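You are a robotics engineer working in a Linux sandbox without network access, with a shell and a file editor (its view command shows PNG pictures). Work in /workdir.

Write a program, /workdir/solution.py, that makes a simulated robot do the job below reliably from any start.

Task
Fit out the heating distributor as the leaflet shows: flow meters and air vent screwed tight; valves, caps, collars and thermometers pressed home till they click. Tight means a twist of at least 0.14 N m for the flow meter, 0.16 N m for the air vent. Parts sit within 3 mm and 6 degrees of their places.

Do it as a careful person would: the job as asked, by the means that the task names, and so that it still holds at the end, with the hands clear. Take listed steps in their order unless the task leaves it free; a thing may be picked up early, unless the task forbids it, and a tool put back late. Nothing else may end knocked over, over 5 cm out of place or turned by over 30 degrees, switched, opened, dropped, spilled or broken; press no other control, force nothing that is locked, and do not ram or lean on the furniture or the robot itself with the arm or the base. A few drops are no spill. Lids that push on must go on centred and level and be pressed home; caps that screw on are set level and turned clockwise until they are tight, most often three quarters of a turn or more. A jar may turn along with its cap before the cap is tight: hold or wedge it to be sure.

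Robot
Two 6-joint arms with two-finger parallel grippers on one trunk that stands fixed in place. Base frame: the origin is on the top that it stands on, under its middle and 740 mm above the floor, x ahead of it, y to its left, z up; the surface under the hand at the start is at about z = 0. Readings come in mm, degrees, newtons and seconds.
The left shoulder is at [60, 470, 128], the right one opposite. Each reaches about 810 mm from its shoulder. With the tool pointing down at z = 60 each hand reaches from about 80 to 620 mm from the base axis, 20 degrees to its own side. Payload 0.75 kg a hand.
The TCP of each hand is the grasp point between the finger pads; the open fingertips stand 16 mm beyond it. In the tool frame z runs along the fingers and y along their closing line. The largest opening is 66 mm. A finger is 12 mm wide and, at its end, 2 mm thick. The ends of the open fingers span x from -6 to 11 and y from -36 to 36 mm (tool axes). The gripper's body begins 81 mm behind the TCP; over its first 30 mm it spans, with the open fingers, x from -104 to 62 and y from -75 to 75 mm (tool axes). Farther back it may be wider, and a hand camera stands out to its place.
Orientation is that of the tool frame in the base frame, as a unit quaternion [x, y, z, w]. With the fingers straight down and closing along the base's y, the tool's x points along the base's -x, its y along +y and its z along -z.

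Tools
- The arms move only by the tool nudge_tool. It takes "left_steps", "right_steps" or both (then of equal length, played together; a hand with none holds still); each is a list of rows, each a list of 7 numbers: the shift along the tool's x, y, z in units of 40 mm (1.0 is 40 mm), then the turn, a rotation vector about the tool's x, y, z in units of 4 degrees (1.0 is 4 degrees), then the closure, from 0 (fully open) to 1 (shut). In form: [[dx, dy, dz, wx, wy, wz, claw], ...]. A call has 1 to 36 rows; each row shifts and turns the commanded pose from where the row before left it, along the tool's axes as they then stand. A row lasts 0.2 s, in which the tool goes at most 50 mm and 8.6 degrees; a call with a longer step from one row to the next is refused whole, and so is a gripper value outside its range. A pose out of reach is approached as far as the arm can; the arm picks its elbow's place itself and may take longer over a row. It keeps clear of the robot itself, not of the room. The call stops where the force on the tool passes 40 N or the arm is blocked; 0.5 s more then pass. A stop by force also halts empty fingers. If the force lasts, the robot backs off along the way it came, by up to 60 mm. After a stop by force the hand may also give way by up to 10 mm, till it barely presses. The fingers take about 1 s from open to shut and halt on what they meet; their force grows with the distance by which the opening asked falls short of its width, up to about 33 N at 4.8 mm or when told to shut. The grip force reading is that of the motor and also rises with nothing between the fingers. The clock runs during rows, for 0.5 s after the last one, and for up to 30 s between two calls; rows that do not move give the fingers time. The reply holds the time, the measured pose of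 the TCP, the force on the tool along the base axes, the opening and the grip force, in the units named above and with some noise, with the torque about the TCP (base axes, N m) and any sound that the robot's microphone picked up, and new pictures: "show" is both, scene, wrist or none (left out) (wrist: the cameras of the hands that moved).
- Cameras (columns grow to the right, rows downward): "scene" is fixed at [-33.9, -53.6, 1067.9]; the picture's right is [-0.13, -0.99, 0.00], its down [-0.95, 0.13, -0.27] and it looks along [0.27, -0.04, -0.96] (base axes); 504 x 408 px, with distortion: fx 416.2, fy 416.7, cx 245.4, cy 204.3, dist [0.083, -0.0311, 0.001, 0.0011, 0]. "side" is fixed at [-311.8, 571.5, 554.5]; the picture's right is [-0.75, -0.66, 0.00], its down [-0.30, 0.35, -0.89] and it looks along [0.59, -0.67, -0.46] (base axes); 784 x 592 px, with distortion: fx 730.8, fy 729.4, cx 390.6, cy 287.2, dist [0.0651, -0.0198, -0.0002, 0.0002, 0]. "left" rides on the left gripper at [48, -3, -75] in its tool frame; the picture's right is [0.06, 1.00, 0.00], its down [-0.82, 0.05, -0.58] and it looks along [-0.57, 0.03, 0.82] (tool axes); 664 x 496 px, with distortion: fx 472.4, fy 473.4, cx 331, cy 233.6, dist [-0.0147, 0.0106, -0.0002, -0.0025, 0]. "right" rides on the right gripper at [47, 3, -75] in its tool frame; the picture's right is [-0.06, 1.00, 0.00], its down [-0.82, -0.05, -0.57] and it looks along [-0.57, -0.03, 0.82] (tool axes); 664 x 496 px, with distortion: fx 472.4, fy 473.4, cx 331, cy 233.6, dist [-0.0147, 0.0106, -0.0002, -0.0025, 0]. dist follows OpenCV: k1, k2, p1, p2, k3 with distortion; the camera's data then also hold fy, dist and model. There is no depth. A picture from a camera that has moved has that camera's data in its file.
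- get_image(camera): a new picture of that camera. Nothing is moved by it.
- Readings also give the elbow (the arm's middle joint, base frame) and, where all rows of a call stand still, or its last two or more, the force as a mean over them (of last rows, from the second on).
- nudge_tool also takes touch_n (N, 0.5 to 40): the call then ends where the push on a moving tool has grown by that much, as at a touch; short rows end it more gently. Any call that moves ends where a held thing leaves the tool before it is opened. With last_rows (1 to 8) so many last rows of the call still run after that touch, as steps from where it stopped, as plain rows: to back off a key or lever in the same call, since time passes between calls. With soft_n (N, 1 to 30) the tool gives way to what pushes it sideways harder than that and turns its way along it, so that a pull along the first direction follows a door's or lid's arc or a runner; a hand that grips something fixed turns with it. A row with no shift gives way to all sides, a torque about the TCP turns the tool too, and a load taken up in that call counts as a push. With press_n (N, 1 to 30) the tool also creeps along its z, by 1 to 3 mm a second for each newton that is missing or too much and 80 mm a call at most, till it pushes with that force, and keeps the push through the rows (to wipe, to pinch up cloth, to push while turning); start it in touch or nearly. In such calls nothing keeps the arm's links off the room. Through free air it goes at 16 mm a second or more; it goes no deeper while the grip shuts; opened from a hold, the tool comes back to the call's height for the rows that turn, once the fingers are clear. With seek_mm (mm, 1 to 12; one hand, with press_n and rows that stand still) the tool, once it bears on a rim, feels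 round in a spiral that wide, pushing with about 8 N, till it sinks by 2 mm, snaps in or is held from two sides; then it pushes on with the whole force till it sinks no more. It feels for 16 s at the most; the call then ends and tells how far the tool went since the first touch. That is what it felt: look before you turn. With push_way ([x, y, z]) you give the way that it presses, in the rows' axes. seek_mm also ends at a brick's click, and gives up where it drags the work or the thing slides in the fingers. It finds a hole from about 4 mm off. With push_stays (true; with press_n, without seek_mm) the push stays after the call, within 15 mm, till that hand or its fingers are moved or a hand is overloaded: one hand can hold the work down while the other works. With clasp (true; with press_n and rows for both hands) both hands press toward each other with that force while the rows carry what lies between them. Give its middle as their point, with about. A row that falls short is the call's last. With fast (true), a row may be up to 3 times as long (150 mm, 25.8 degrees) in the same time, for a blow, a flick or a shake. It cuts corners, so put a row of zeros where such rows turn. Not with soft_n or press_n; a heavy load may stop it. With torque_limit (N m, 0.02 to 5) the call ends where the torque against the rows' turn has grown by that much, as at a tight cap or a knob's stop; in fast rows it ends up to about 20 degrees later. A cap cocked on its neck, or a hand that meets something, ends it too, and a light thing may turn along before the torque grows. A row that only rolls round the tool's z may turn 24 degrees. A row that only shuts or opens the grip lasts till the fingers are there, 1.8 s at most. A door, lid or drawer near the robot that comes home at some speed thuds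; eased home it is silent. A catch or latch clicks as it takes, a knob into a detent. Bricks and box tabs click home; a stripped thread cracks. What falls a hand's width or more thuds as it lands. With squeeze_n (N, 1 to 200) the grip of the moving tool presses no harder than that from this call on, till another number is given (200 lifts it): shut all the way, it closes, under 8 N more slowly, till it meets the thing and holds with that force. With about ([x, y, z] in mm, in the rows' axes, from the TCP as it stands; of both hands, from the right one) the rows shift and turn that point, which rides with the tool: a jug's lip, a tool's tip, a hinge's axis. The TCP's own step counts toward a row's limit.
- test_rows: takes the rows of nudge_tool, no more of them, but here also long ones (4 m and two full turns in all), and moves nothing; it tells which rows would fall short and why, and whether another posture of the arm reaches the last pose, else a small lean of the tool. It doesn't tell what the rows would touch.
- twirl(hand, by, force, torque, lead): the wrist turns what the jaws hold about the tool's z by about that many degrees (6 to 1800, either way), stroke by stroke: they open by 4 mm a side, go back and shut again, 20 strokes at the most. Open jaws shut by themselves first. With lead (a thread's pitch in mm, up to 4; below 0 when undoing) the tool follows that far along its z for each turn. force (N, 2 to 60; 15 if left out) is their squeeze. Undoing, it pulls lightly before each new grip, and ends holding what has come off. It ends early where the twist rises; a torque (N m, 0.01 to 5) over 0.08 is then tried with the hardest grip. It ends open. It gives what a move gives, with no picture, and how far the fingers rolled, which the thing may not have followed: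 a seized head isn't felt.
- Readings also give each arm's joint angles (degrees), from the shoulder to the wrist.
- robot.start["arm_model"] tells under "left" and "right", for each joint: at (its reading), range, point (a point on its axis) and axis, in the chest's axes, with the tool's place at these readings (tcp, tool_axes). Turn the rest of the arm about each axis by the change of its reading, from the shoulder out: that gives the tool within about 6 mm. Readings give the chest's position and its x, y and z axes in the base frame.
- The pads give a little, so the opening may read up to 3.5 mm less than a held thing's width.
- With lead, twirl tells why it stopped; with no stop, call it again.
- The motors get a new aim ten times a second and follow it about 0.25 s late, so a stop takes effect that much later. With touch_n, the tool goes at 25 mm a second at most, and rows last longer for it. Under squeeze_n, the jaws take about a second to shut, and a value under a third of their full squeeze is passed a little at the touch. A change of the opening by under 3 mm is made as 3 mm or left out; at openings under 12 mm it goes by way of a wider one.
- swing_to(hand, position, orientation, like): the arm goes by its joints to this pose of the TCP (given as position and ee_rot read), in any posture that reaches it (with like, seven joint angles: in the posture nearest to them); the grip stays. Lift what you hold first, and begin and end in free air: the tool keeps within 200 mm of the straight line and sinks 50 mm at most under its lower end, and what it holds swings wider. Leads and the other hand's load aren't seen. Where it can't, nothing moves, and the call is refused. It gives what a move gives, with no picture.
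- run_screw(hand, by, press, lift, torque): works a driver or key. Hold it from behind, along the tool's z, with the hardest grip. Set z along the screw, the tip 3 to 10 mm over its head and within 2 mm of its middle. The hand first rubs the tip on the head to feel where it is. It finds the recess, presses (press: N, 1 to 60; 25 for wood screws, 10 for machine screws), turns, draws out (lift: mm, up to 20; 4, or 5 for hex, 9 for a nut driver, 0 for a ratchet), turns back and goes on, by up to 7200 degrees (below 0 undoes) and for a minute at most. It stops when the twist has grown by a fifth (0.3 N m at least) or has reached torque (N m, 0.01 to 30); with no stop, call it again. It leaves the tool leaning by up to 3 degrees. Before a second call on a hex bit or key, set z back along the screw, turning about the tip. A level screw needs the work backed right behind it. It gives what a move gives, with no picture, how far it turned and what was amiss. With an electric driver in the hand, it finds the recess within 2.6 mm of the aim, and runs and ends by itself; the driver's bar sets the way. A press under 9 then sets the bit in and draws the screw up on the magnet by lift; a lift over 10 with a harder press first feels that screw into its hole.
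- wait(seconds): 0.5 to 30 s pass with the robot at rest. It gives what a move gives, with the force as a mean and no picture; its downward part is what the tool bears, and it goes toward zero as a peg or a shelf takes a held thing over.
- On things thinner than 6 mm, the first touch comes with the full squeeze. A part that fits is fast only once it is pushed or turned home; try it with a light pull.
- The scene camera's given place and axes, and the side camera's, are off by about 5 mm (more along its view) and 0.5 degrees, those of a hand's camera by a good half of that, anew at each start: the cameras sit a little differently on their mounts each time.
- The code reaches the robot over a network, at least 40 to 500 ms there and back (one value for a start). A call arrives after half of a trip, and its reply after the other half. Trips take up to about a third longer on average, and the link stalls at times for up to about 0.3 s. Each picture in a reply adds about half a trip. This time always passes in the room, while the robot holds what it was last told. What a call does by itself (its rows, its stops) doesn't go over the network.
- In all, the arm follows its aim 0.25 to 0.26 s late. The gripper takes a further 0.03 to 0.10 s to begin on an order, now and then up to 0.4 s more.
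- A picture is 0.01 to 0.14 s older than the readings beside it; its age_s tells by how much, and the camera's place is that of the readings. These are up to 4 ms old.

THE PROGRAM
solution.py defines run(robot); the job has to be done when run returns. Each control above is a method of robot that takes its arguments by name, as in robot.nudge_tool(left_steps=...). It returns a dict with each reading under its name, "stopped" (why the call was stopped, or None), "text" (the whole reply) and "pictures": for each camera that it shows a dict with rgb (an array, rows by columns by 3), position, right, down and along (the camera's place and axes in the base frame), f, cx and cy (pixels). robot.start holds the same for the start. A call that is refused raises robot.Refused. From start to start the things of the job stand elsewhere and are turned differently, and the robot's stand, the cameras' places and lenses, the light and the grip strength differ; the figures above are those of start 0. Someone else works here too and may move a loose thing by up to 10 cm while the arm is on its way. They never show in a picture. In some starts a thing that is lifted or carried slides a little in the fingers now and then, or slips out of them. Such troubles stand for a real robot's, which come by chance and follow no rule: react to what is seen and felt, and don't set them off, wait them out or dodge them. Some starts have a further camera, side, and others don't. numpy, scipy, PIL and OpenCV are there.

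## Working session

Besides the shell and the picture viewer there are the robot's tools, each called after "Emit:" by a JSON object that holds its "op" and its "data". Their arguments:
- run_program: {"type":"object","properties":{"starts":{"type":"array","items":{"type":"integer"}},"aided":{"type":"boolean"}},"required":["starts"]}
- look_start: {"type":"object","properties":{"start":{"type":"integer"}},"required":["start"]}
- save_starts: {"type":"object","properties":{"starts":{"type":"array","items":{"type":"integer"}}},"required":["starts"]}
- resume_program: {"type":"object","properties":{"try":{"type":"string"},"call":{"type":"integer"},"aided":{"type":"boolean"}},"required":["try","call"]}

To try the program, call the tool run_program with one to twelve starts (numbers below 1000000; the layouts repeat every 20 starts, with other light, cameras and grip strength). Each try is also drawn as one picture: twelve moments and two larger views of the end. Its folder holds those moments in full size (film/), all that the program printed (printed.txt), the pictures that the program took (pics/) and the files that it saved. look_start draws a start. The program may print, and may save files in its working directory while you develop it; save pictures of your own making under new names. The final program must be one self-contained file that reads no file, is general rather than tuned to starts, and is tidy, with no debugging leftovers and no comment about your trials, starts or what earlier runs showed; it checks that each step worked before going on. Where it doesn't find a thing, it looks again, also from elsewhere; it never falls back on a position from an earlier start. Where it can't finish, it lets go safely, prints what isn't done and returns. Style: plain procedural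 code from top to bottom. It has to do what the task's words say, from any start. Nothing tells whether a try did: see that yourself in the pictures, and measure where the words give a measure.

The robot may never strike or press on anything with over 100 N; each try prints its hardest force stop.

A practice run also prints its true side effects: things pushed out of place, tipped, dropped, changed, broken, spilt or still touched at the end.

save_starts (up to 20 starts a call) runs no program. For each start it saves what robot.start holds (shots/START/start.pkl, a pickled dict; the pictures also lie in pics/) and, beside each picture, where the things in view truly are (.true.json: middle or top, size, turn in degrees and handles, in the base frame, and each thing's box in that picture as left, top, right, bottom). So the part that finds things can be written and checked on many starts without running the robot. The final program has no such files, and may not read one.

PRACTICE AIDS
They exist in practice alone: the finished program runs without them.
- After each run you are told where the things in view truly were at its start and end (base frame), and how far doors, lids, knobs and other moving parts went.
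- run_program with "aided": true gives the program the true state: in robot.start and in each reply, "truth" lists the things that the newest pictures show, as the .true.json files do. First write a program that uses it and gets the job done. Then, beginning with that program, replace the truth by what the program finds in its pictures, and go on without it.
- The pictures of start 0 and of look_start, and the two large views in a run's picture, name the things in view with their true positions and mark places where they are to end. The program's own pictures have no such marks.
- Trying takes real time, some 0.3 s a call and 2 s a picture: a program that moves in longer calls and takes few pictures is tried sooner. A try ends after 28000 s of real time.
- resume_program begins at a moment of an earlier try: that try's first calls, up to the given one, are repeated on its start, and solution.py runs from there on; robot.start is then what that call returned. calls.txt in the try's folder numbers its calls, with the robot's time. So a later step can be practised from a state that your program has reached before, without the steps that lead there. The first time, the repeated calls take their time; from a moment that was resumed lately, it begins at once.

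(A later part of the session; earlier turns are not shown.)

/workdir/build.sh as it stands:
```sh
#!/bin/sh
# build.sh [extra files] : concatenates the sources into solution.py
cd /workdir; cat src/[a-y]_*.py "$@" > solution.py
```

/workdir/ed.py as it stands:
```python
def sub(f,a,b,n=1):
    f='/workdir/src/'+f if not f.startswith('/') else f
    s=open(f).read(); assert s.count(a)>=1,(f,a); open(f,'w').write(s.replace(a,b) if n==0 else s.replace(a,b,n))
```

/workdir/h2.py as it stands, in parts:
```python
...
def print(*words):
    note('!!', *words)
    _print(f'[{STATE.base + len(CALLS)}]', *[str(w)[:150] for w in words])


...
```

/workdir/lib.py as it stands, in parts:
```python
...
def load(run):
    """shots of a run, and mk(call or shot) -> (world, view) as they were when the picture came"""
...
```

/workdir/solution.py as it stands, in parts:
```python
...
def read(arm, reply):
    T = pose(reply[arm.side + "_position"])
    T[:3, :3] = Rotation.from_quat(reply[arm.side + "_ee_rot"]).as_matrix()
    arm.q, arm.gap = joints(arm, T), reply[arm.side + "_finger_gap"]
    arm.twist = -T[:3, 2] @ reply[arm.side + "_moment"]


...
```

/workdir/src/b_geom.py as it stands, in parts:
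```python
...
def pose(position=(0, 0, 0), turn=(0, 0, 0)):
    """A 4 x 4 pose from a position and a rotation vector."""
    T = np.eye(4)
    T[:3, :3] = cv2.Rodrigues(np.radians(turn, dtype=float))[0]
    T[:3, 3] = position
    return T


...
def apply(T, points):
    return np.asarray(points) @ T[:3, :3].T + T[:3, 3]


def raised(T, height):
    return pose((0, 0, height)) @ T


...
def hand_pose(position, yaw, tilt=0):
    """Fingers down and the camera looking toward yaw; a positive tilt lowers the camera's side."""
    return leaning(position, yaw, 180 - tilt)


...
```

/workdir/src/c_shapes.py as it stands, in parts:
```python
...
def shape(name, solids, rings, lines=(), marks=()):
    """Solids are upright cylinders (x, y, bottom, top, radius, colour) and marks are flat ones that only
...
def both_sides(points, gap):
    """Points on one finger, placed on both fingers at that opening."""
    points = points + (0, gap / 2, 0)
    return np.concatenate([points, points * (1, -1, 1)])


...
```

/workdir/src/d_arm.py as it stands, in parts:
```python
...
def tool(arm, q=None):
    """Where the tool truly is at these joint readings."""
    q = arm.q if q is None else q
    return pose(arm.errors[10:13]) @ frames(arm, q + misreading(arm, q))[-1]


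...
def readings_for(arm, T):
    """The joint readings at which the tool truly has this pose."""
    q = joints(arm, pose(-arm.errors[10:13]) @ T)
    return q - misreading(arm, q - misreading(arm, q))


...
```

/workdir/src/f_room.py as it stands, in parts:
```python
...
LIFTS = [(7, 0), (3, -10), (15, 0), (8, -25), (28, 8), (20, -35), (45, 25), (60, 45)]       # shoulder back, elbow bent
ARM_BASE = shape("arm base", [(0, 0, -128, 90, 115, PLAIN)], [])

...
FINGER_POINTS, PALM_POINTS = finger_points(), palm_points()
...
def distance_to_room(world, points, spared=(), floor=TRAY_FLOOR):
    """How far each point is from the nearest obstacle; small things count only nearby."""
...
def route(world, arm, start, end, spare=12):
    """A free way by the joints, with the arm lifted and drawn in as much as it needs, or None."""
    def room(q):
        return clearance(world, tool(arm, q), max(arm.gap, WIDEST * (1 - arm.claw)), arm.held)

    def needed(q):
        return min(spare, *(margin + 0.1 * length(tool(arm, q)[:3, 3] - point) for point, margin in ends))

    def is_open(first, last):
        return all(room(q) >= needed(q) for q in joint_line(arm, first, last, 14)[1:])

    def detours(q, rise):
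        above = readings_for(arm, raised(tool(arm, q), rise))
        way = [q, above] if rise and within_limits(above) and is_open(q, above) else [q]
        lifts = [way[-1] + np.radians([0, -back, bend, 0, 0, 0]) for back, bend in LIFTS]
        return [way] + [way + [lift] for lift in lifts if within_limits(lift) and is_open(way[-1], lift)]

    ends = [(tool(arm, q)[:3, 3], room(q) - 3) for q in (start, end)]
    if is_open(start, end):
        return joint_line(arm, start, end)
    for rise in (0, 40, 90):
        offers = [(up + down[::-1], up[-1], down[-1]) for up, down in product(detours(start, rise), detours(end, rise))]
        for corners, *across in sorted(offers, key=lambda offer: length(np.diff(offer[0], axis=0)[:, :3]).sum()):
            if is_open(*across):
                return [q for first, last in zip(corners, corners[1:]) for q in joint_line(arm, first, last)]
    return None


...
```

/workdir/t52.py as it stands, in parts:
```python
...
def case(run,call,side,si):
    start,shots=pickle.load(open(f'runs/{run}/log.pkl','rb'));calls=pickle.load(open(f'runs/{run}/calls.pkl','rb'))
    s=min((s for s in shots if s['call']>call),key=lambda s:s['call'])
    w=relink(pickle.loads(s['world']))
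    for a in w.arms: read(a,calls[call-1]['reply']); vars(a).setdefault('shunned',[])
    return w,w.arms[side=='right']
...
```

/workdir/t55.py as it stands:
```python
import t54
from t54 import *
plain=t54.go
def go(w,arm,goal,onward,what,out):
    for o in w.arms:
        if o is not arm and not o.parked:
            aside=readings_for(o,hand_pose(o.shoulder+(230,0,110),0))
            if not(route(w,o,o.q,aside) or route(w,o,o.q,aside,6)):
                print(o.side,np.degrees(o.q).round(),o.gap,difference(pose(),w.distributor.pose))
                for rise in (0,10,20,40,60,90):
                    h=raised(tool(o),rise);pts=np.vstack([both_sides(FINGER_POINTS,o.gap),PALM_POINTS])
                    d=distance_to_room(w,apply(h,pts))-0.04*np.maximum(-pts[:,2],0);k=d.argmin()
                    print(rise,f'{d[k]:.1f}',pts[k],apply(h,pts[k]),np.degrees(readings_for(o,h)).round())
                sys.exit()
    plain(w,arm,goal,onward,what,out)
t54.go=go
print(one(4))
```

Emit:
{"op": "run_program", "data": {"starts": [81,93,99,82,85,88,90,96], "aided": true}}

```text
start 81: the program ran to its end; ended at 389 s after 74 calls; force stops 0; side effects: none; picture: runs/034_start81/film.png
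truly, at the start (base frame, mm): heating distributor middle [309.0, 40.0, 47.0], turned -89.0 degrees; valve insert middle [331.0, 434.0, 21.0], turned -89.0 degrees; valve cap middle [261.0, 433.0, 18.0], turned -89.0 degrees; flow meter middle [313.0, -173.0, 16.0], turned -64.0 degrees; locking collar middle [255.0, -155.0, 10.0], turned -76.0 degrees; valve insert middle [359.0, 309.0, 16.0], turned 6.0 degrees; valve cap middle [281.0, 329.0, 18.0], turned -69.0 degrees; flow meter middle [364.0, -269.0, 16.0], turned -115.0 degrees; locking collar middle [245.0, -250.0, 10.0], turned -41.0 degrees; valve insert middle [339.0, 247.0, 16.0], turned 158.0 degrees; valve cap middle [274.0, 270.0, 18.0], turned 96.0 degrees; flow meter middle [330.0, -343.0, 37.0], turned -90.0 degrees; locking collar middle [260.0, -343.0, 10.0], turned -90.0 degrees; air vent middle [400.0, -343.0, 37.0], turned -90.0 degrees; red thermometer middle [400.0, -187.0, 23.0], turned -90.0 degrees; blue thermometer middle [403.0, 358.0, 23.0], turned -89.0 degrees
truly, at the end (base frame, mm): heating distributor middle [309.0, 40.0, 47.0], turned -89.0 degrees; valve insert middle [331.0, 434.0, 21.0], turned -89.0 degrees; valve cap middle [261.0, 433.0, 18.0], turned -89.0 degrees; flow meter middle [314.0, -173.0, 16.0], turned -64.0 degrees; locking collar middle [255.0, -155.0, 10.0], turned -76.0 degrees; valve insert middle [359.0, 309.0, 16.0], turned 6.0 degrees; valve cap middle [281.0, 329.0, 18.0], turned -69.0 degrees; flow meter middle [364.0, -269.0, 16.0], turned -116.0 degrees; locking collar middle [245.0, -250.0, 10.0], turned -41.0 degrees; valve insert middle [339.0, 247.0, 16.0], turned 158.0 degrees; valve cap middle [274.0, 270.0, 18.0], turned 96.0 degrees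; flow meter middle [330.0, -343.0, 37.0], turned -90.0 degrees; locking collar middle [260.0, -343.0, 10.0], turned -90.0 degrees; air vent middle [400.0, -343.0, 37.0], turned -90.0 degrees; red thermometer middle [347.0, 147.0, 91.0], turned -166.0 degrees; blue thermometer middle [403.0, 358.0, 23.0], turned -89.0 degrees
[70] red done
calls 74 sim 389 wall 781 cpu 141

start 93: the program ran to its end; ended at 421 s after 75 calls; force stops 0; side effects: none; picture: runs/034_start93/film.png
truly, at the start (base frame, mm): heating distributor middle [315.0, 55.0, 47.0], turned -89.0 degrees; valve insert middle [330.0, 443.0, 21.0], turned -90.0 degrees; valve cap middle [260.0, 443.0, 18.0], turned -90.0 degrees; flow meter middle [370.0, -248.0, 16.0], turned 115.0 degrees; locking collar middle [248.0, -183.0, 10.0], turned 100.0 degrees; valve insert middle [253.0, 311.0, 16.0], turned 135.0 degrees; valve cap middle [370.0, 282.0, 18.0], turned -117.0 degrees; flow meter middle [304.0, -233.0, 16.0], turned -141.0 degrees; locking collar middle [232.0, -250.0, 10.0], turned 134.0 degrees; valve insert middle [315.0, 393.0, 16.0], turned 165.0 degrees; valve cap middle [253.0, 252.0, 18.0], turned -175.0 degrees; flow meter middle [330.0, -343.0, 37.0], turned -90.0 degrees; locking collar middle [260.0, -343.0, 10.0], turned -90.0 degrees; air vent middle [400.0, -343.0, 37.0], turned -90.0 degrees; red thermometer middle [400.0, -187.0, 23.0], turned -90.0 degrees; blue thermometer middle [400.0, 365.0, 23.0], turned -90.0 degrees
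truly, at the end (base frame, mm): heating distributor middle [315.0, 55.0, 47.0], turned -89.0 degrees; valve insert middle [330.0, 443.0, 21.0], turned -90.0 degrees; valve cap middle [260.0, 443.0, 18.0], turned -90.0 degrees; flow meter middle [370.0, -248.0, 16.0], turned 115.0 degrees; locking collar middle [248.0, -183.0, 10.0], turned 100.0 degrees; valve insert middle [253.0, 311.0, 16.0], turned 135.0 degrees; valve cap middle [370.0, 282.0, 18.0], turned -117.0 degrees; flow meter middle [304.0, -232.0, 16.0], turned -141.0 degrees; locking collar middle [232.0, -250.0, 10.0], turned 134.0 degrees; valve insert middle [315.0, 393.0, 16.0], turned 165.0 degrees; valve cap middle [253.0, 252.0, 18.0], turned -175.0 degrees; flow meter middle [330.0, -343.0, 37.0], turned -90.0 degrees; locking collar middle [260.0, -343.0, 10.0], turned -90.0 degrees; air vent middle [400.0, -343.0, 37.0], turned -90.0 degrees; red thermometer middle [352.0, 163.0, 91.0], turned 158.0 degrees; blue thermometer middle [400.0, 365.0, 23.0], turned -90.0 degrees
[71] red done
calls 75 sim 421 wall 852 cpu 154

start 99: the program ran to its end; ended at 479 s after 82 calls; force stops 0; side effects: none; picture: runs/034_start99/film.png
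truly, at the start (base frame, mm): heating distributor middle [290.0, 42.0, 47.0], turned -92.0 degrees; valve insert middle [331.0, 450.0, 21.0], turned -91.0 degrees; valve cap middle [261.0, 451.0, 18.0], turned -91.0 degrees; flow meter middle [341.0, -216.0, 16.0], turned -128.0 degrees; locking collar middle [270.0, -193.0, 10.0], turned 100.0 degrees; valve insert middle [316.0, 346.0, 16.0], turned 122.0 degrees; valve cap middle [247.0, 339.0, 18.0], turned 51.0 degrees; flow meter middle [330.0, -265.0, 37.0], turned -90.0 degrees; locking collar middle [244.0, -272.0, 10.0], turned 98.0 degrees; valve insert middle [360.0, 309.0, 16.0], turned -41.0 degrees; valve cap middle [264.0, 261.0, 18.0], turned -61.0 degrees; flow meter middle [330.0, -343.0, 37.0], turned -90.0 degrees; locking collar middle [260.0, -343.0, 10.0], turned -90.0 degrees; air vent middle [400.0, -343.0, 37.0], turned -90.0 degrees; red thermometer middle [400.0, -187.0, 23.0], turned -90.0 degrees; blue thermometer middle [399.0, 371.0, 23.0], turned -91.0 degrees
truly, at the end (base frame, mm): heating distributor middle [291.0, 42.0, 47.0], turned -92.0 degrees; valve insert middle [331.0, 450.0, 21.0], turned -91.0 degrees; valve cap middle [261.0, 451.0, 18.0], turned -91.0 degrees; flow meter middle [341.0, -215.0, 16.0], turned -166.0 degrees; locking collar middle [270.0, -193.0, 10.0], turned 100.0 degrees; valve insert middle [316.0, 346.0, 16.0], turned 122.0 degrees; valve cap middle [247.0, 339.0, 18.0], turned 51.0 degrees; flow meter middle [330.0, -265.0, 37.0], turned -90.0 degrees; locking collar middle [244.0, -272.0, 10.0], turned 98.0 degrees; valve insert middle [360.0, 309.0, 16.0], turned -41.0 degrees; valve cap middle [264.0, 261.0, 18.0], turned -61.0 degrees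; flow meter middle [330.0, -343.0, 37.0], turned -90.0 degrees; locking collar middle [260.0, -343.0, 10.0], turned -90.0 degrees; air vent middle [400.0, -343.0, 37.0], turned -90.0 degrees; red thermometer middle [334.0, 147.0, 92.0], turned 132.0 degrees; blue thermometer middle [399.0, 371.0, 23.0], turned -91.0 degrees
[78] red done
calls 82 sim 479 wall 893 cpu 153

start 82: the program ran to its end; ended at 418 s after 75 calls; force stops 0; side effects: none; picture: runs/034_start82/film.png
truly, at the start (base frame, mm): heating distributor middle [316.0, 10.0, 47.0], turned -91.0 degrees; valve insert middle [330.0, 393.0, 21.0], turned -90.0 degrees; valve cap middle [260.0, 393.0, 18.0], turned -90.0 degrees; flow meter middle [351.0, -204.0, 19.0], turned -87.0 degrees; locking collar middle [281.0, -233.0, 10.0], turned -16.0 degrees; valve insert middle [307.0, 342.0, 16.0], turned -118.0 degrees; valve cap middle [240.0, 306.0, 18.0], turned 70.0 degrees; flow meter middle [351.0, -296.0, 16.0], turned -26.0 degrees; locking collar middle [260.0, -315.0, 10.0], turned -90.0 degrees; valve insert middle [324.0, 285.0, 16.0], turned 88.0 degrees; valve cap middle [282.0, 209.0, 18.0], turned -141.0 degrees; flow meter middle [330.0, -393.0, 37.0], turned -90.0 degrees; locking collar middle [260.0, -393.0, 10.0], turned -90.0 degrees; air vent middle [400.0, -393.0, 37.0], turned -90.0 degrees; red thermometer middle [400.0, -237.0, 23.0], turned -90.0 degrees; blue thermometer middle [400.0, 315.0, 23.0], turned -90.0 degrees
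truly, at the end (base frame, mm): heating distributor middle [316.0, 10.0, 47.0], turned -91.0 degrees; valve insert middle [330.0, 393.0, 21.0], turned -90.0 degrees; valve cap middle [260.0, 393.0, 18.0], turned -90.0 degrees; flow meter middle [351.0, -204.0, 19.0], turned -93.0 degrees; locking collar middle [281.0, -233.0, 10.0], turned -16.0 degrees; valve insert middle [307.0, 342.0, 16.0], turned -118.0 degrees; valve cap middle [240.0, 306.0, 18.0], turned 70.0 degrees; flow meter middle [351.0, -296.0, 16.0], turned -26.0 degrees; locking collar middle [260.0, -315.0, 10.0], turned -90.0 degrees; valve insert middle [324.0, 285.0, 16.0], turned 88.0 degrees; valve cap middle [282.0, 209.0, 18.0], turned -141.0 degrees; flow meter middle [330.0, -393.0, 37.0], turned -90.0 degrees; locking collar middle [260.0, -393.0, 10.0], turned -90.0 degrees; air vent middle [400.0, -393.0, 37.0], turned -90.0 degrees; red thermometer middle [358.0, 115.0, 92.0], turned 168.0 degrees; blue thermometer middle [400.0, 315.0, 23.0], turned -90.0 degrees
[71] red done
calls 75 sim 418 wall 823 cpu 156

start 85: the program ran to its end; ended at 393 s after 77 calls; force stops 0; side effects: none; picture: runs/034_start85/film.png
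truly, at the start (base frame, mm): heating distributor middle [320.0, 0.0, 47.0], turned -90.0 degrees; valve insert middle [330.0, 393.0, 21.0], turned -90.0 degrees; valve cap middle [260.0, 393.0, 18.0], turned -90.0 degrees; flow meter middle [330.0, -237.0, 37.0], turned -90.0 degrees; locking collar middle [272.0, -203.0, 10.0], turned -112.0 degrees; valve insert middle [363.0, 203.0, 15.0], turned 71.0 degrees; valve cap middle [242.0, 287.0, 18.0], turned -77.0 degrees; flow meter middle [373.0, -300.0, 16.0], turned 16.0 degrees; locking collar middle [266.0, -300.0, 10.0], turned -24.0 degrees; valve insert middle [364.0, 253.0, 15.0], turned 163.0 degrees; valve cap middle [279.0, 221.0, 18.0], turned -172.0 degrees; flow meter middle [330.0, -393.0, 37.0], turned -90.0 degrees; locking collar middle [260.0, -393.0, 10.0], turned -90.0 degrees; air vent middle [400.0, -393.0, 37.0], turned -90.0 degrees; red thermometer middle [400.0, -237.0, 23.0], turned -90.0 degrees; blue thermometer middle [400.0, 315.0, 23.0], turned -90.0 degrees
truly, at the end (base frame, mm): heating distributor middle [320.0, 0.0, 47.0], turned -90.0 degrees; valve insert middle [330.0, 393.0, 21.0], turned -90.0 degrees; valve cap middle [260.0, 393.0, 18.0], turned -90.0 degrees; flow meter middle [330.0, -237.0, 37.0], turned -90.0 degrees; locking collar middle [272.0, -203.0, 10.0], turned -112.0 degrees; valve insert middle [363.0, 203.0, 15.0], turned 71.0 degrees; valve cap middle [242.0, 287.0, 18.0], turned -77.0 degrees; flow meter middle [374.0, -300.0, 16.0], turned 16.0 degrees; locking collar middle [266.0, -300.0, 10.0], turned -24.0 degrees; valve insert middle [364.0, 253.0, 15.0], turned 163.0 degrees; valve cap middle [279.0, 221.0, 18.0], turned -172.0 degrees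; flow meter middle [330.0, -393.0, 37.0], turned -90.0 degrees; locking collar middle [260.0, -393.0, 10.0], turned -90.0 degrees; air vent middle [400.0, -393.0, 37.0], turned -90.0 degrees; red thermometer middle [360.0, 106.0, 91.0], turned -169.0 degrees; blue thermometer middle [400.0, 315.0, 23.0], turned -90.0 degrees
[73] red done
calls 77 sim 393 wall 783 cpu 135

start 88: the program ran to its end; ended at 404 s after 71 calls; force stops 0; side effects: none; picture: runs/034_start88/film.png
truly, at the start (base frame, mm): heating distributor middle [300.0, -2.0, 47.0], turned -84.0 degrees; valve insert middle [329.0, 405.0, 21.0], turned -91.0 degrees; valve cap middle [259.0, 406.0, 18.0], turned -91.0 degrees; flow meter middle [303.0, -213.0, 16.0], turned -83.0 degrees; locking collar middle [282.0, -245.0, 10.0], turned 90.0 degrees; valve insert middle [370.0, 233.0, 15.0], turned 92.0 degrees; valve cap middle [250.0, 300.0, 18.0], turned 10.0 degrees; flow meter middle [330.0, -264.0, 16.0], turned -63.0 degrees; locking collar middle [260.0, -315.0, 10.0], turned -90.0 degrees; valve insert middle [354.0, 258.0, 15.0], turned -35.0 degrees; valve cap middle [256.0, 250.0, 18.0], turned -91.0 degrees; flow meter middle [330.0, -393.0, 37.0], turned -90.0 degrees; locking collar middle [260.0, -393.0, 10.0], turned -90.0 degrees; air vent middle [400.0, -393.0, 37.0], turned -90.0 degrees; red thermometer middle [400.0, -237.0, 23.0], turned -90.0 degrees; blue thermometer middle [398.0, 326.0, 23.0], turned -91.0 degrees
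truly, at the end (base frame, mm): heating distributor middle [300.0, -2.0, 47.0], turned -84.0 degrees; valve insert middle [329.0, 405.0, 21.0], turned -91.0 degrees; valve cap middle [259.0, 406.0, 18.0], turned -91.0 degrees; flow meter middle [303.0, -213.0, 16.0], turned -83.0 degrees; locking collar middle [282.0, -244.0, 10.0], turned 90.0 degrees; valve insert middle [370.0, 233.0, 15.0], turned 92.0 degrees; valve cap middle [250.0, 300.0, 18.0], turned 10.0 degrees; flow meter middle [330.0, -264.0, 16.0], turned -62.0 degrees; locking collar middle [260.0, -315.0, 10.0], turned -90.0 degrees; valve insert middle [354.0, 258.0, 15.0], turned -35.0 degrees; valve cap middle [256.0, 250.0, 18.0], turned -91.0 degrees; flow meter middle [330.0, -393.0, 37.0], turned -90.0 degrees; locking collar middle [260.0, -393.0, 10.0], turned -90.0 degrees; air vent middle [400.0, -393.0, 37.0], turned -90.0 degrees; red thermometer middle [327.0, 108.0, 91.0], turned 178.0 degrees; blue thermometer middle [398.0, 326.0, 23.0], turned -91.0 degrees
[67] red done
calls 71 sim 404 wall 782 cpu 143

start 90: the program ran to its end; ended at 407 s after 77 calls; force stops 0; side effects: none; picture: runs/034_start90/film.png
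truly, at the start (base frame, mm): heating distributor middle [292.0, -3.0, 47.0], turned -87.0 degrees; valve insert middle [330.0, 393.0, 21.0], turned -90.0 degrees; valve cap middle [260.0, 393.0, 18.0], turned -90.0 degrees; flow meter middle [330.0, -237.0, 37.0], turned -90.0 degrees; locking collar middle [235.0, -213.0, 10.0], turned -155.0 degrees; valve insert middle [362.0, 278.0, 16.0], turned -58.0 degrees; valve cap middle [234.0, 316.0, 18.0], turned -126.0 degrees; flow meter middle [314.0, -332.0, 16.0], turned 8.0 degrees; locking collar middle [235.0, -316.0, 10.0], turned 118.0 degrees; valve insert middle [367.0, 227.0, 16.0], turned 72.0 degrees; valve cap middle [234.0, 216.0, 18.0], turned 125.0 degrees; flow meter middle [330.0, -393.0, 37.0], turned -90.0 degrees; locking collar middle [260.0, -393.0, 10.0], turned -90.0 degrees; air vent middle [400.0, -393.0, 37.0], turned -90.0 degrees; red thermometer middle [400.0, -237.0, 23.0], turned -90.0 degrees; blue thermometer middle [400.0, 315.0, 23.0], turned -90.0 degrees
truly, at the end (base frame, mm): heating distributor middle [292.0, -3.0, 47.0], turned -87.0 degrees; valve insert middle [330.0, 393.0, 21.0], turned -90.0 degrees; valve cap middle [260.0, 393.0, 18.0], turned -90.0 degrees; flow meter middle [330.0, -237.0, 37.0], turned -90.0 degrees; locking collar middle [235.0, -213.0, 10.0], turned -155.0 degrees; valve insert middle [362.0, 278.0, 16.0], turned -58.0 degrees; valve cap middle [234.0, 316.0, 18.0], turned -126.0 degrees; flow meter middle [314.0, -332.0, 16.0], turned 8.0 degrees; locking collar middle [235.0, -316.0, 10.0], turned 118.0 degrees; valve insert middle [367.0, 227.0, 16.0], turned 72.0 degrees; valve cap middle [234.0, 216.0, 18.0], turned 125.0 degrees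; flow meter middle [330.0, -393.0, 37.0], turned -90.0 degrees; locking collar middle [260.0, -393.0, 10.0], turned -90.0 degrees; air vent middle [400.0, -393.0, 37.0], turned -90.0 degrees; red thermometer middle [325.0, 106.0, 91.0], turned -172.0 degrees; blue thermometer middle [400.0, 315.0, 23.0], turned -90.0 degrees
[73] red done
calls 77 sim 407 wall 823 cpu 144

start 96: the program ran to its end; ended at 390 s after 72 calls; force stops 0; side effects: none; picture: runs/034_start96/film.png
truly, at the start (base frame, mm): heating distributor middle [300.0, 10.0, 47.0], turned -90.0 degrees; valve insert middle [330.0, 393.0, 21.0], turned -90.0 degrees; valve cap middle [260.0, 393.0, 18.0], turned -90.0 degrees; flow meter middle [346.0, -270.0, 16.0], turned -133.0 degrees; locking collar middle [304.0, -336.0, 10.0], turned 129.0 degrees; valve insert middle [266.0, 212.0, 16.0], turned 108.0 degrees; valve cap middle [245.0, 295.0, 18.0], turned 163.0 degrees; flow meter middle [336.0, -188.0, 19.0], turned 152.0 degrees; locking collar middle [238.0, -340.0, 10.0], turned -15.0 degrees; valve insert middle [310.0, 210.0, 16.0], turned 92.0 degrees; valve cap middle [332.0, 271.0, 18.0], turned 104.0 degrees; flow meter middle [327.0, -390.0, 37.0], turned -89.0 degrees; locking collar middle [257.0, -392.0, 10.0], turned -89.0 degrees; air vent middle [397.0, -388.0, 37.0], turned -89.0 degrees; red thermometer middle [393.0, -232.0, 23.0], turned -89.0 degrees; blue thermometer middle [400.0, 315.0, 23.0], turned -90.0 degrees
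truly, at the end (base frame, mm): heating distributor middle [300.0, 10.0, 47.0], turned -90.0 degrees; valve insert middle [330.0, 393.0, 21.0], turned -90.0 degrees; valve cap middle [260.0, 393.0, 18.0], turned -90.0 degrees; flow meter middle [346.0, -270.0, 16.0], turned -134.0 degrees; locking collar middle [304.0, -336.0, 10.0], turned 129.0 degrees; valve insert middle [266.0, 212.0, 16.0], turned 108.0 degrees; valve cap middle [245.0, 295.0, 18.0], turned 163.0 degrees; flow meter middle [336.0, -188.0, 19.0], turned 153.0 degrees; locking collar middle [238.0, -340.0, 10.0], turned -15.0 degrees; valve insert middle [310.0, 210.0, 16.0], turned 92.0 degrees; valve cap middle [332.0, 271.0, 18.0], turned 104.0 degrees; flow meter middle [327.0, -390.0, 37.0], turned -89.0 degrees; locking collar middle [257.0, -392.0, 10.0], turned -89.0 degrees; air vent middle [397.0, -388.0, 37.0], turned -89.0 degrees; red thermometer middle [340.0, 117.0, 91.0], turned -167.0 degrees; blue thermometer middle [400.0, 315.0, 23.0], turned -90.0 degrees
[68] red done
calls 72 sim 390 wall 759 cpu 143
```

```bash
cd /workdir; ls -t v | head -40; ls start0/pics; cat start0/pics/000_scene.json | head -40
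```

```text
a.png
a.txt
b.txt
ph_49.png
ph_46.png
t12b.txt
t12a.txt
o2.txt
o1.txt
ly.png
stuck.png
b.png
t12.png
t1.png
scene_b.png
scene_a.png
000_left.json
000_left.png
000_right.json
000_right.png
000_scene.json
000_scene.png
000_side.json
000_side.png
{"position": [-33.9, -53.6, 1067.9], "right": [-0.1322, -0.9912, 0.0], "down": [-0.9531, 0.1271, -0.2747], "along": [0.2723, -0.0363, -0.9615], "f": 416.2, "cx": 245.4, "cy": 204.3, "fy": 416.7, "dist": [0.083, -0.0311, 0.001, 0.0011, 0], "model": "radial", "age_s": 0.103}
```

View /workdir/start0/pics/000_side.png

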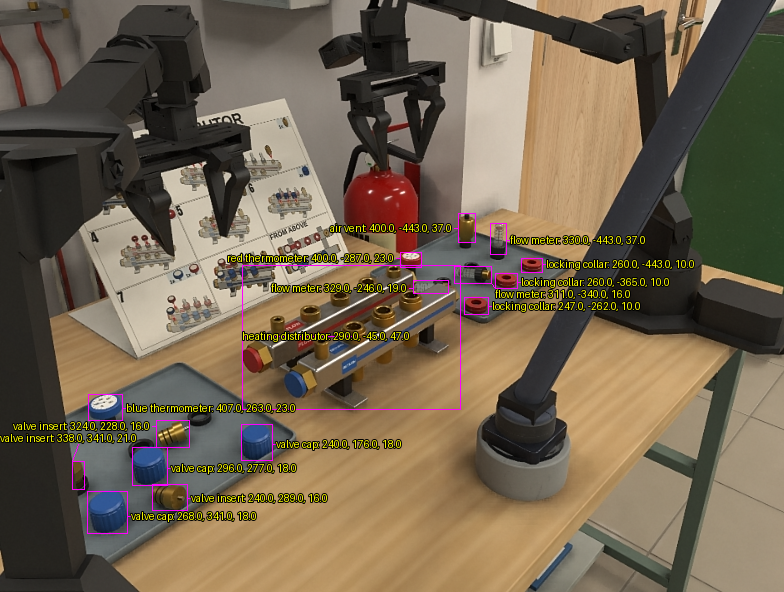

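```bash
cd /workdir && python3 - <<'E'
import json,glob,numpy as np,cv2
best=[]
for f in glob.glob('runs/03[34]*/pics/*.json')+glob.glob('runs/00[0-9]*/pics/*.json'):
    if 'true' in f: continue
    d=json.load(open(f))
    if 'position' not in d or 'scene' in f or 'side' in f: continue
    R=np.array([d['right'],d['down'],d['along']]);P=np.array([[535,y,45] for y in(-150,-60,40,140)])-d['position'];c=P@R.T
    if (c[:,2]<50).any(): continue
    u=c[:,:2]/c[:,2:]*d['f']+(d['cx'],d['cy'])
    ok=(u[:,0]>30)&(u[:,0]<630)&(u[:,1]>30)&(u[:,1]<300)
    best.append((ok.sum()*1000-np.linalg.norm(P,axis=1).mean(),f))
best.sort(reverse=True);print(best[:6])
ims=[cv2.imread(f[:-5]+'.png') for _,f in [best[0],best[3]]]
cv2.imwrite('v/leaf1.png',np.hstack(ims))
E
```

```text
[(np.float64(3637.3362075683303), 'runs/034_start99/pics/058_right.json'), (np.float64(3615.2843221516296), 'runs/033_start73/pics/000_right.json'), (np.float64(3611.893932360981), 'runs/034_start81/pics/000_right.json'), (np.float64(3605.282989297279), 'runs/033_start76/pics/613_right.json'), (np.float64(3597.4803640442133), 'runs/034_start96/pics/055_right.json'), (np.float64(3594.739796476717), 'runs/033_start71/pics/034_right.json')]
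```

View /workdir/v/leaf1.png

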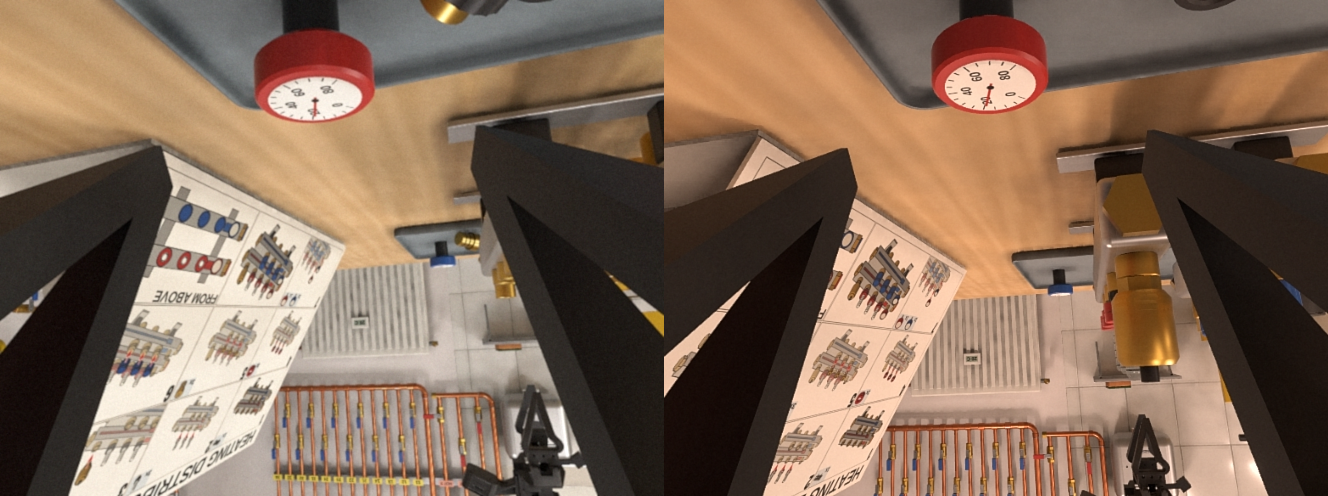

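```bash
cd /workdir && cat > t53.py <<'E'
from t52 import *
for run,call in(('033_start74',45),('025_start40',111),('023_start20',110)):
  w,arm=case(run,call,'right',0);arm.claw=1-arm.gap/66
  if len(sys.argv)>1:
   for rise in (0,10,20,40,60,90):
    h=raised(tool(arm),rise);pts=np.vstack([both_sides(FINGER_POINTS,arm.gap),PALM_POINTS])
    d=distance_to_room(w,apply(h,pts))-0.04*np.maximum(-pts[:,2],0);k=d.argmin()
    print(rise,f'{d[k]:.1f}',pts[k],apply(h,pts[k]),np.degrees(readings_for(arm,h)).round())
  t0=time.time();g=readings_for(arm,hand_pose(arm.shoulder+(230,0,110),0));print(run,route(w,arm,arm.q,g) is not None,time.time()-t0,route(w,arm,arm.q,g,6) is not None,time.time()-t0)
E
python3 t53.py v | head -8
cat > e2.py <<'E'
from ed import sub
sub('f_room.py','''        above = readings_for(arm, raised(tool(arm, q), rise))
        way = [q, above] if rise and''','''        above = readings_for(arm, pose(rise) @ tool(arm, q))
        way = [q, above] if any(rise) and''')
sub('f_room.py','''    for rise in (0, 40, 90):''','''    for rise in RISES:''')
sub('f_room.py','''ARM_BASE = shape(''','''RISES = [(0, 0, 0), (0, 0, 40), (12, 0, 70), (0, 0, 90)]       # shifts of the hand that may come before such a lift
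ARM_BASE = shape(''')
E
PYTHONPATH=. python3 e2.py; python3 t53.py; sed -i 's/^print(one(4))/print(one(4))/' t55.py; python3 t55.py
```

```text
0 5.6 [-38.00 -38.00 -235.00] [ 85.02  30.72 197.94] [ 80.00  44.00  73.00 -74.00  62.00 -73.00]
10 5.6 [-38.00 -38.00 -235.00] [ 85.02  30.72 207.94] [ 80.00  43.00  72.00 -73.00  63.00 -74.00]
20 5.6 [-38.00 -38.00 -235.00] [ 85.02  30.72 217.94] [ 80.00  42.00  71.00 -73.00  63.00 -76.00]
40 5.6 [-38.00 -38.00 -235.00] [ 85.02  30.72 237.94] [ 80.00  41.00  70.00 -71.00  64.00 -79.00]
60 5.6 [-38.00 -38.00 -235.00] [ 85.02  30.72 257.94] [ 80.00  40.00  68.00 -69.00  65.00 -82.00]
90 5.6 [-38.00 -38.00 -235.00] [ 85.02  30.72 287.94] [ 80.00  38.00  65.00 -67.00  67.00 -87.00]
033_start74 False 0.95684814453125 False 1.9034113883972168
0 10.2 [ 10.20  17.75  17.00] [325.12 -11.94 124.31] [ 80.00  36.00  79.00 -64.00  56.00 -82.00]
033_start74 True 1.4680776596069336 True 3.13057804107666
025_start40 True 1.2669904232025146 True 1.6563470363616943
023_start20 True 0.6902077198028564 True 1.0896916389465332
4 44s 
```

```bash
cd /workdir && awk 'length>120{print FILENAME": "FNR}' src/*.py; ./build.sh h2.py && python3 -c "import ast;ast.parse(open('solution.py').read())" && mkdir -p bak/src_035 && cp src/* bak/src_035/
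```

```text
(no output)
```

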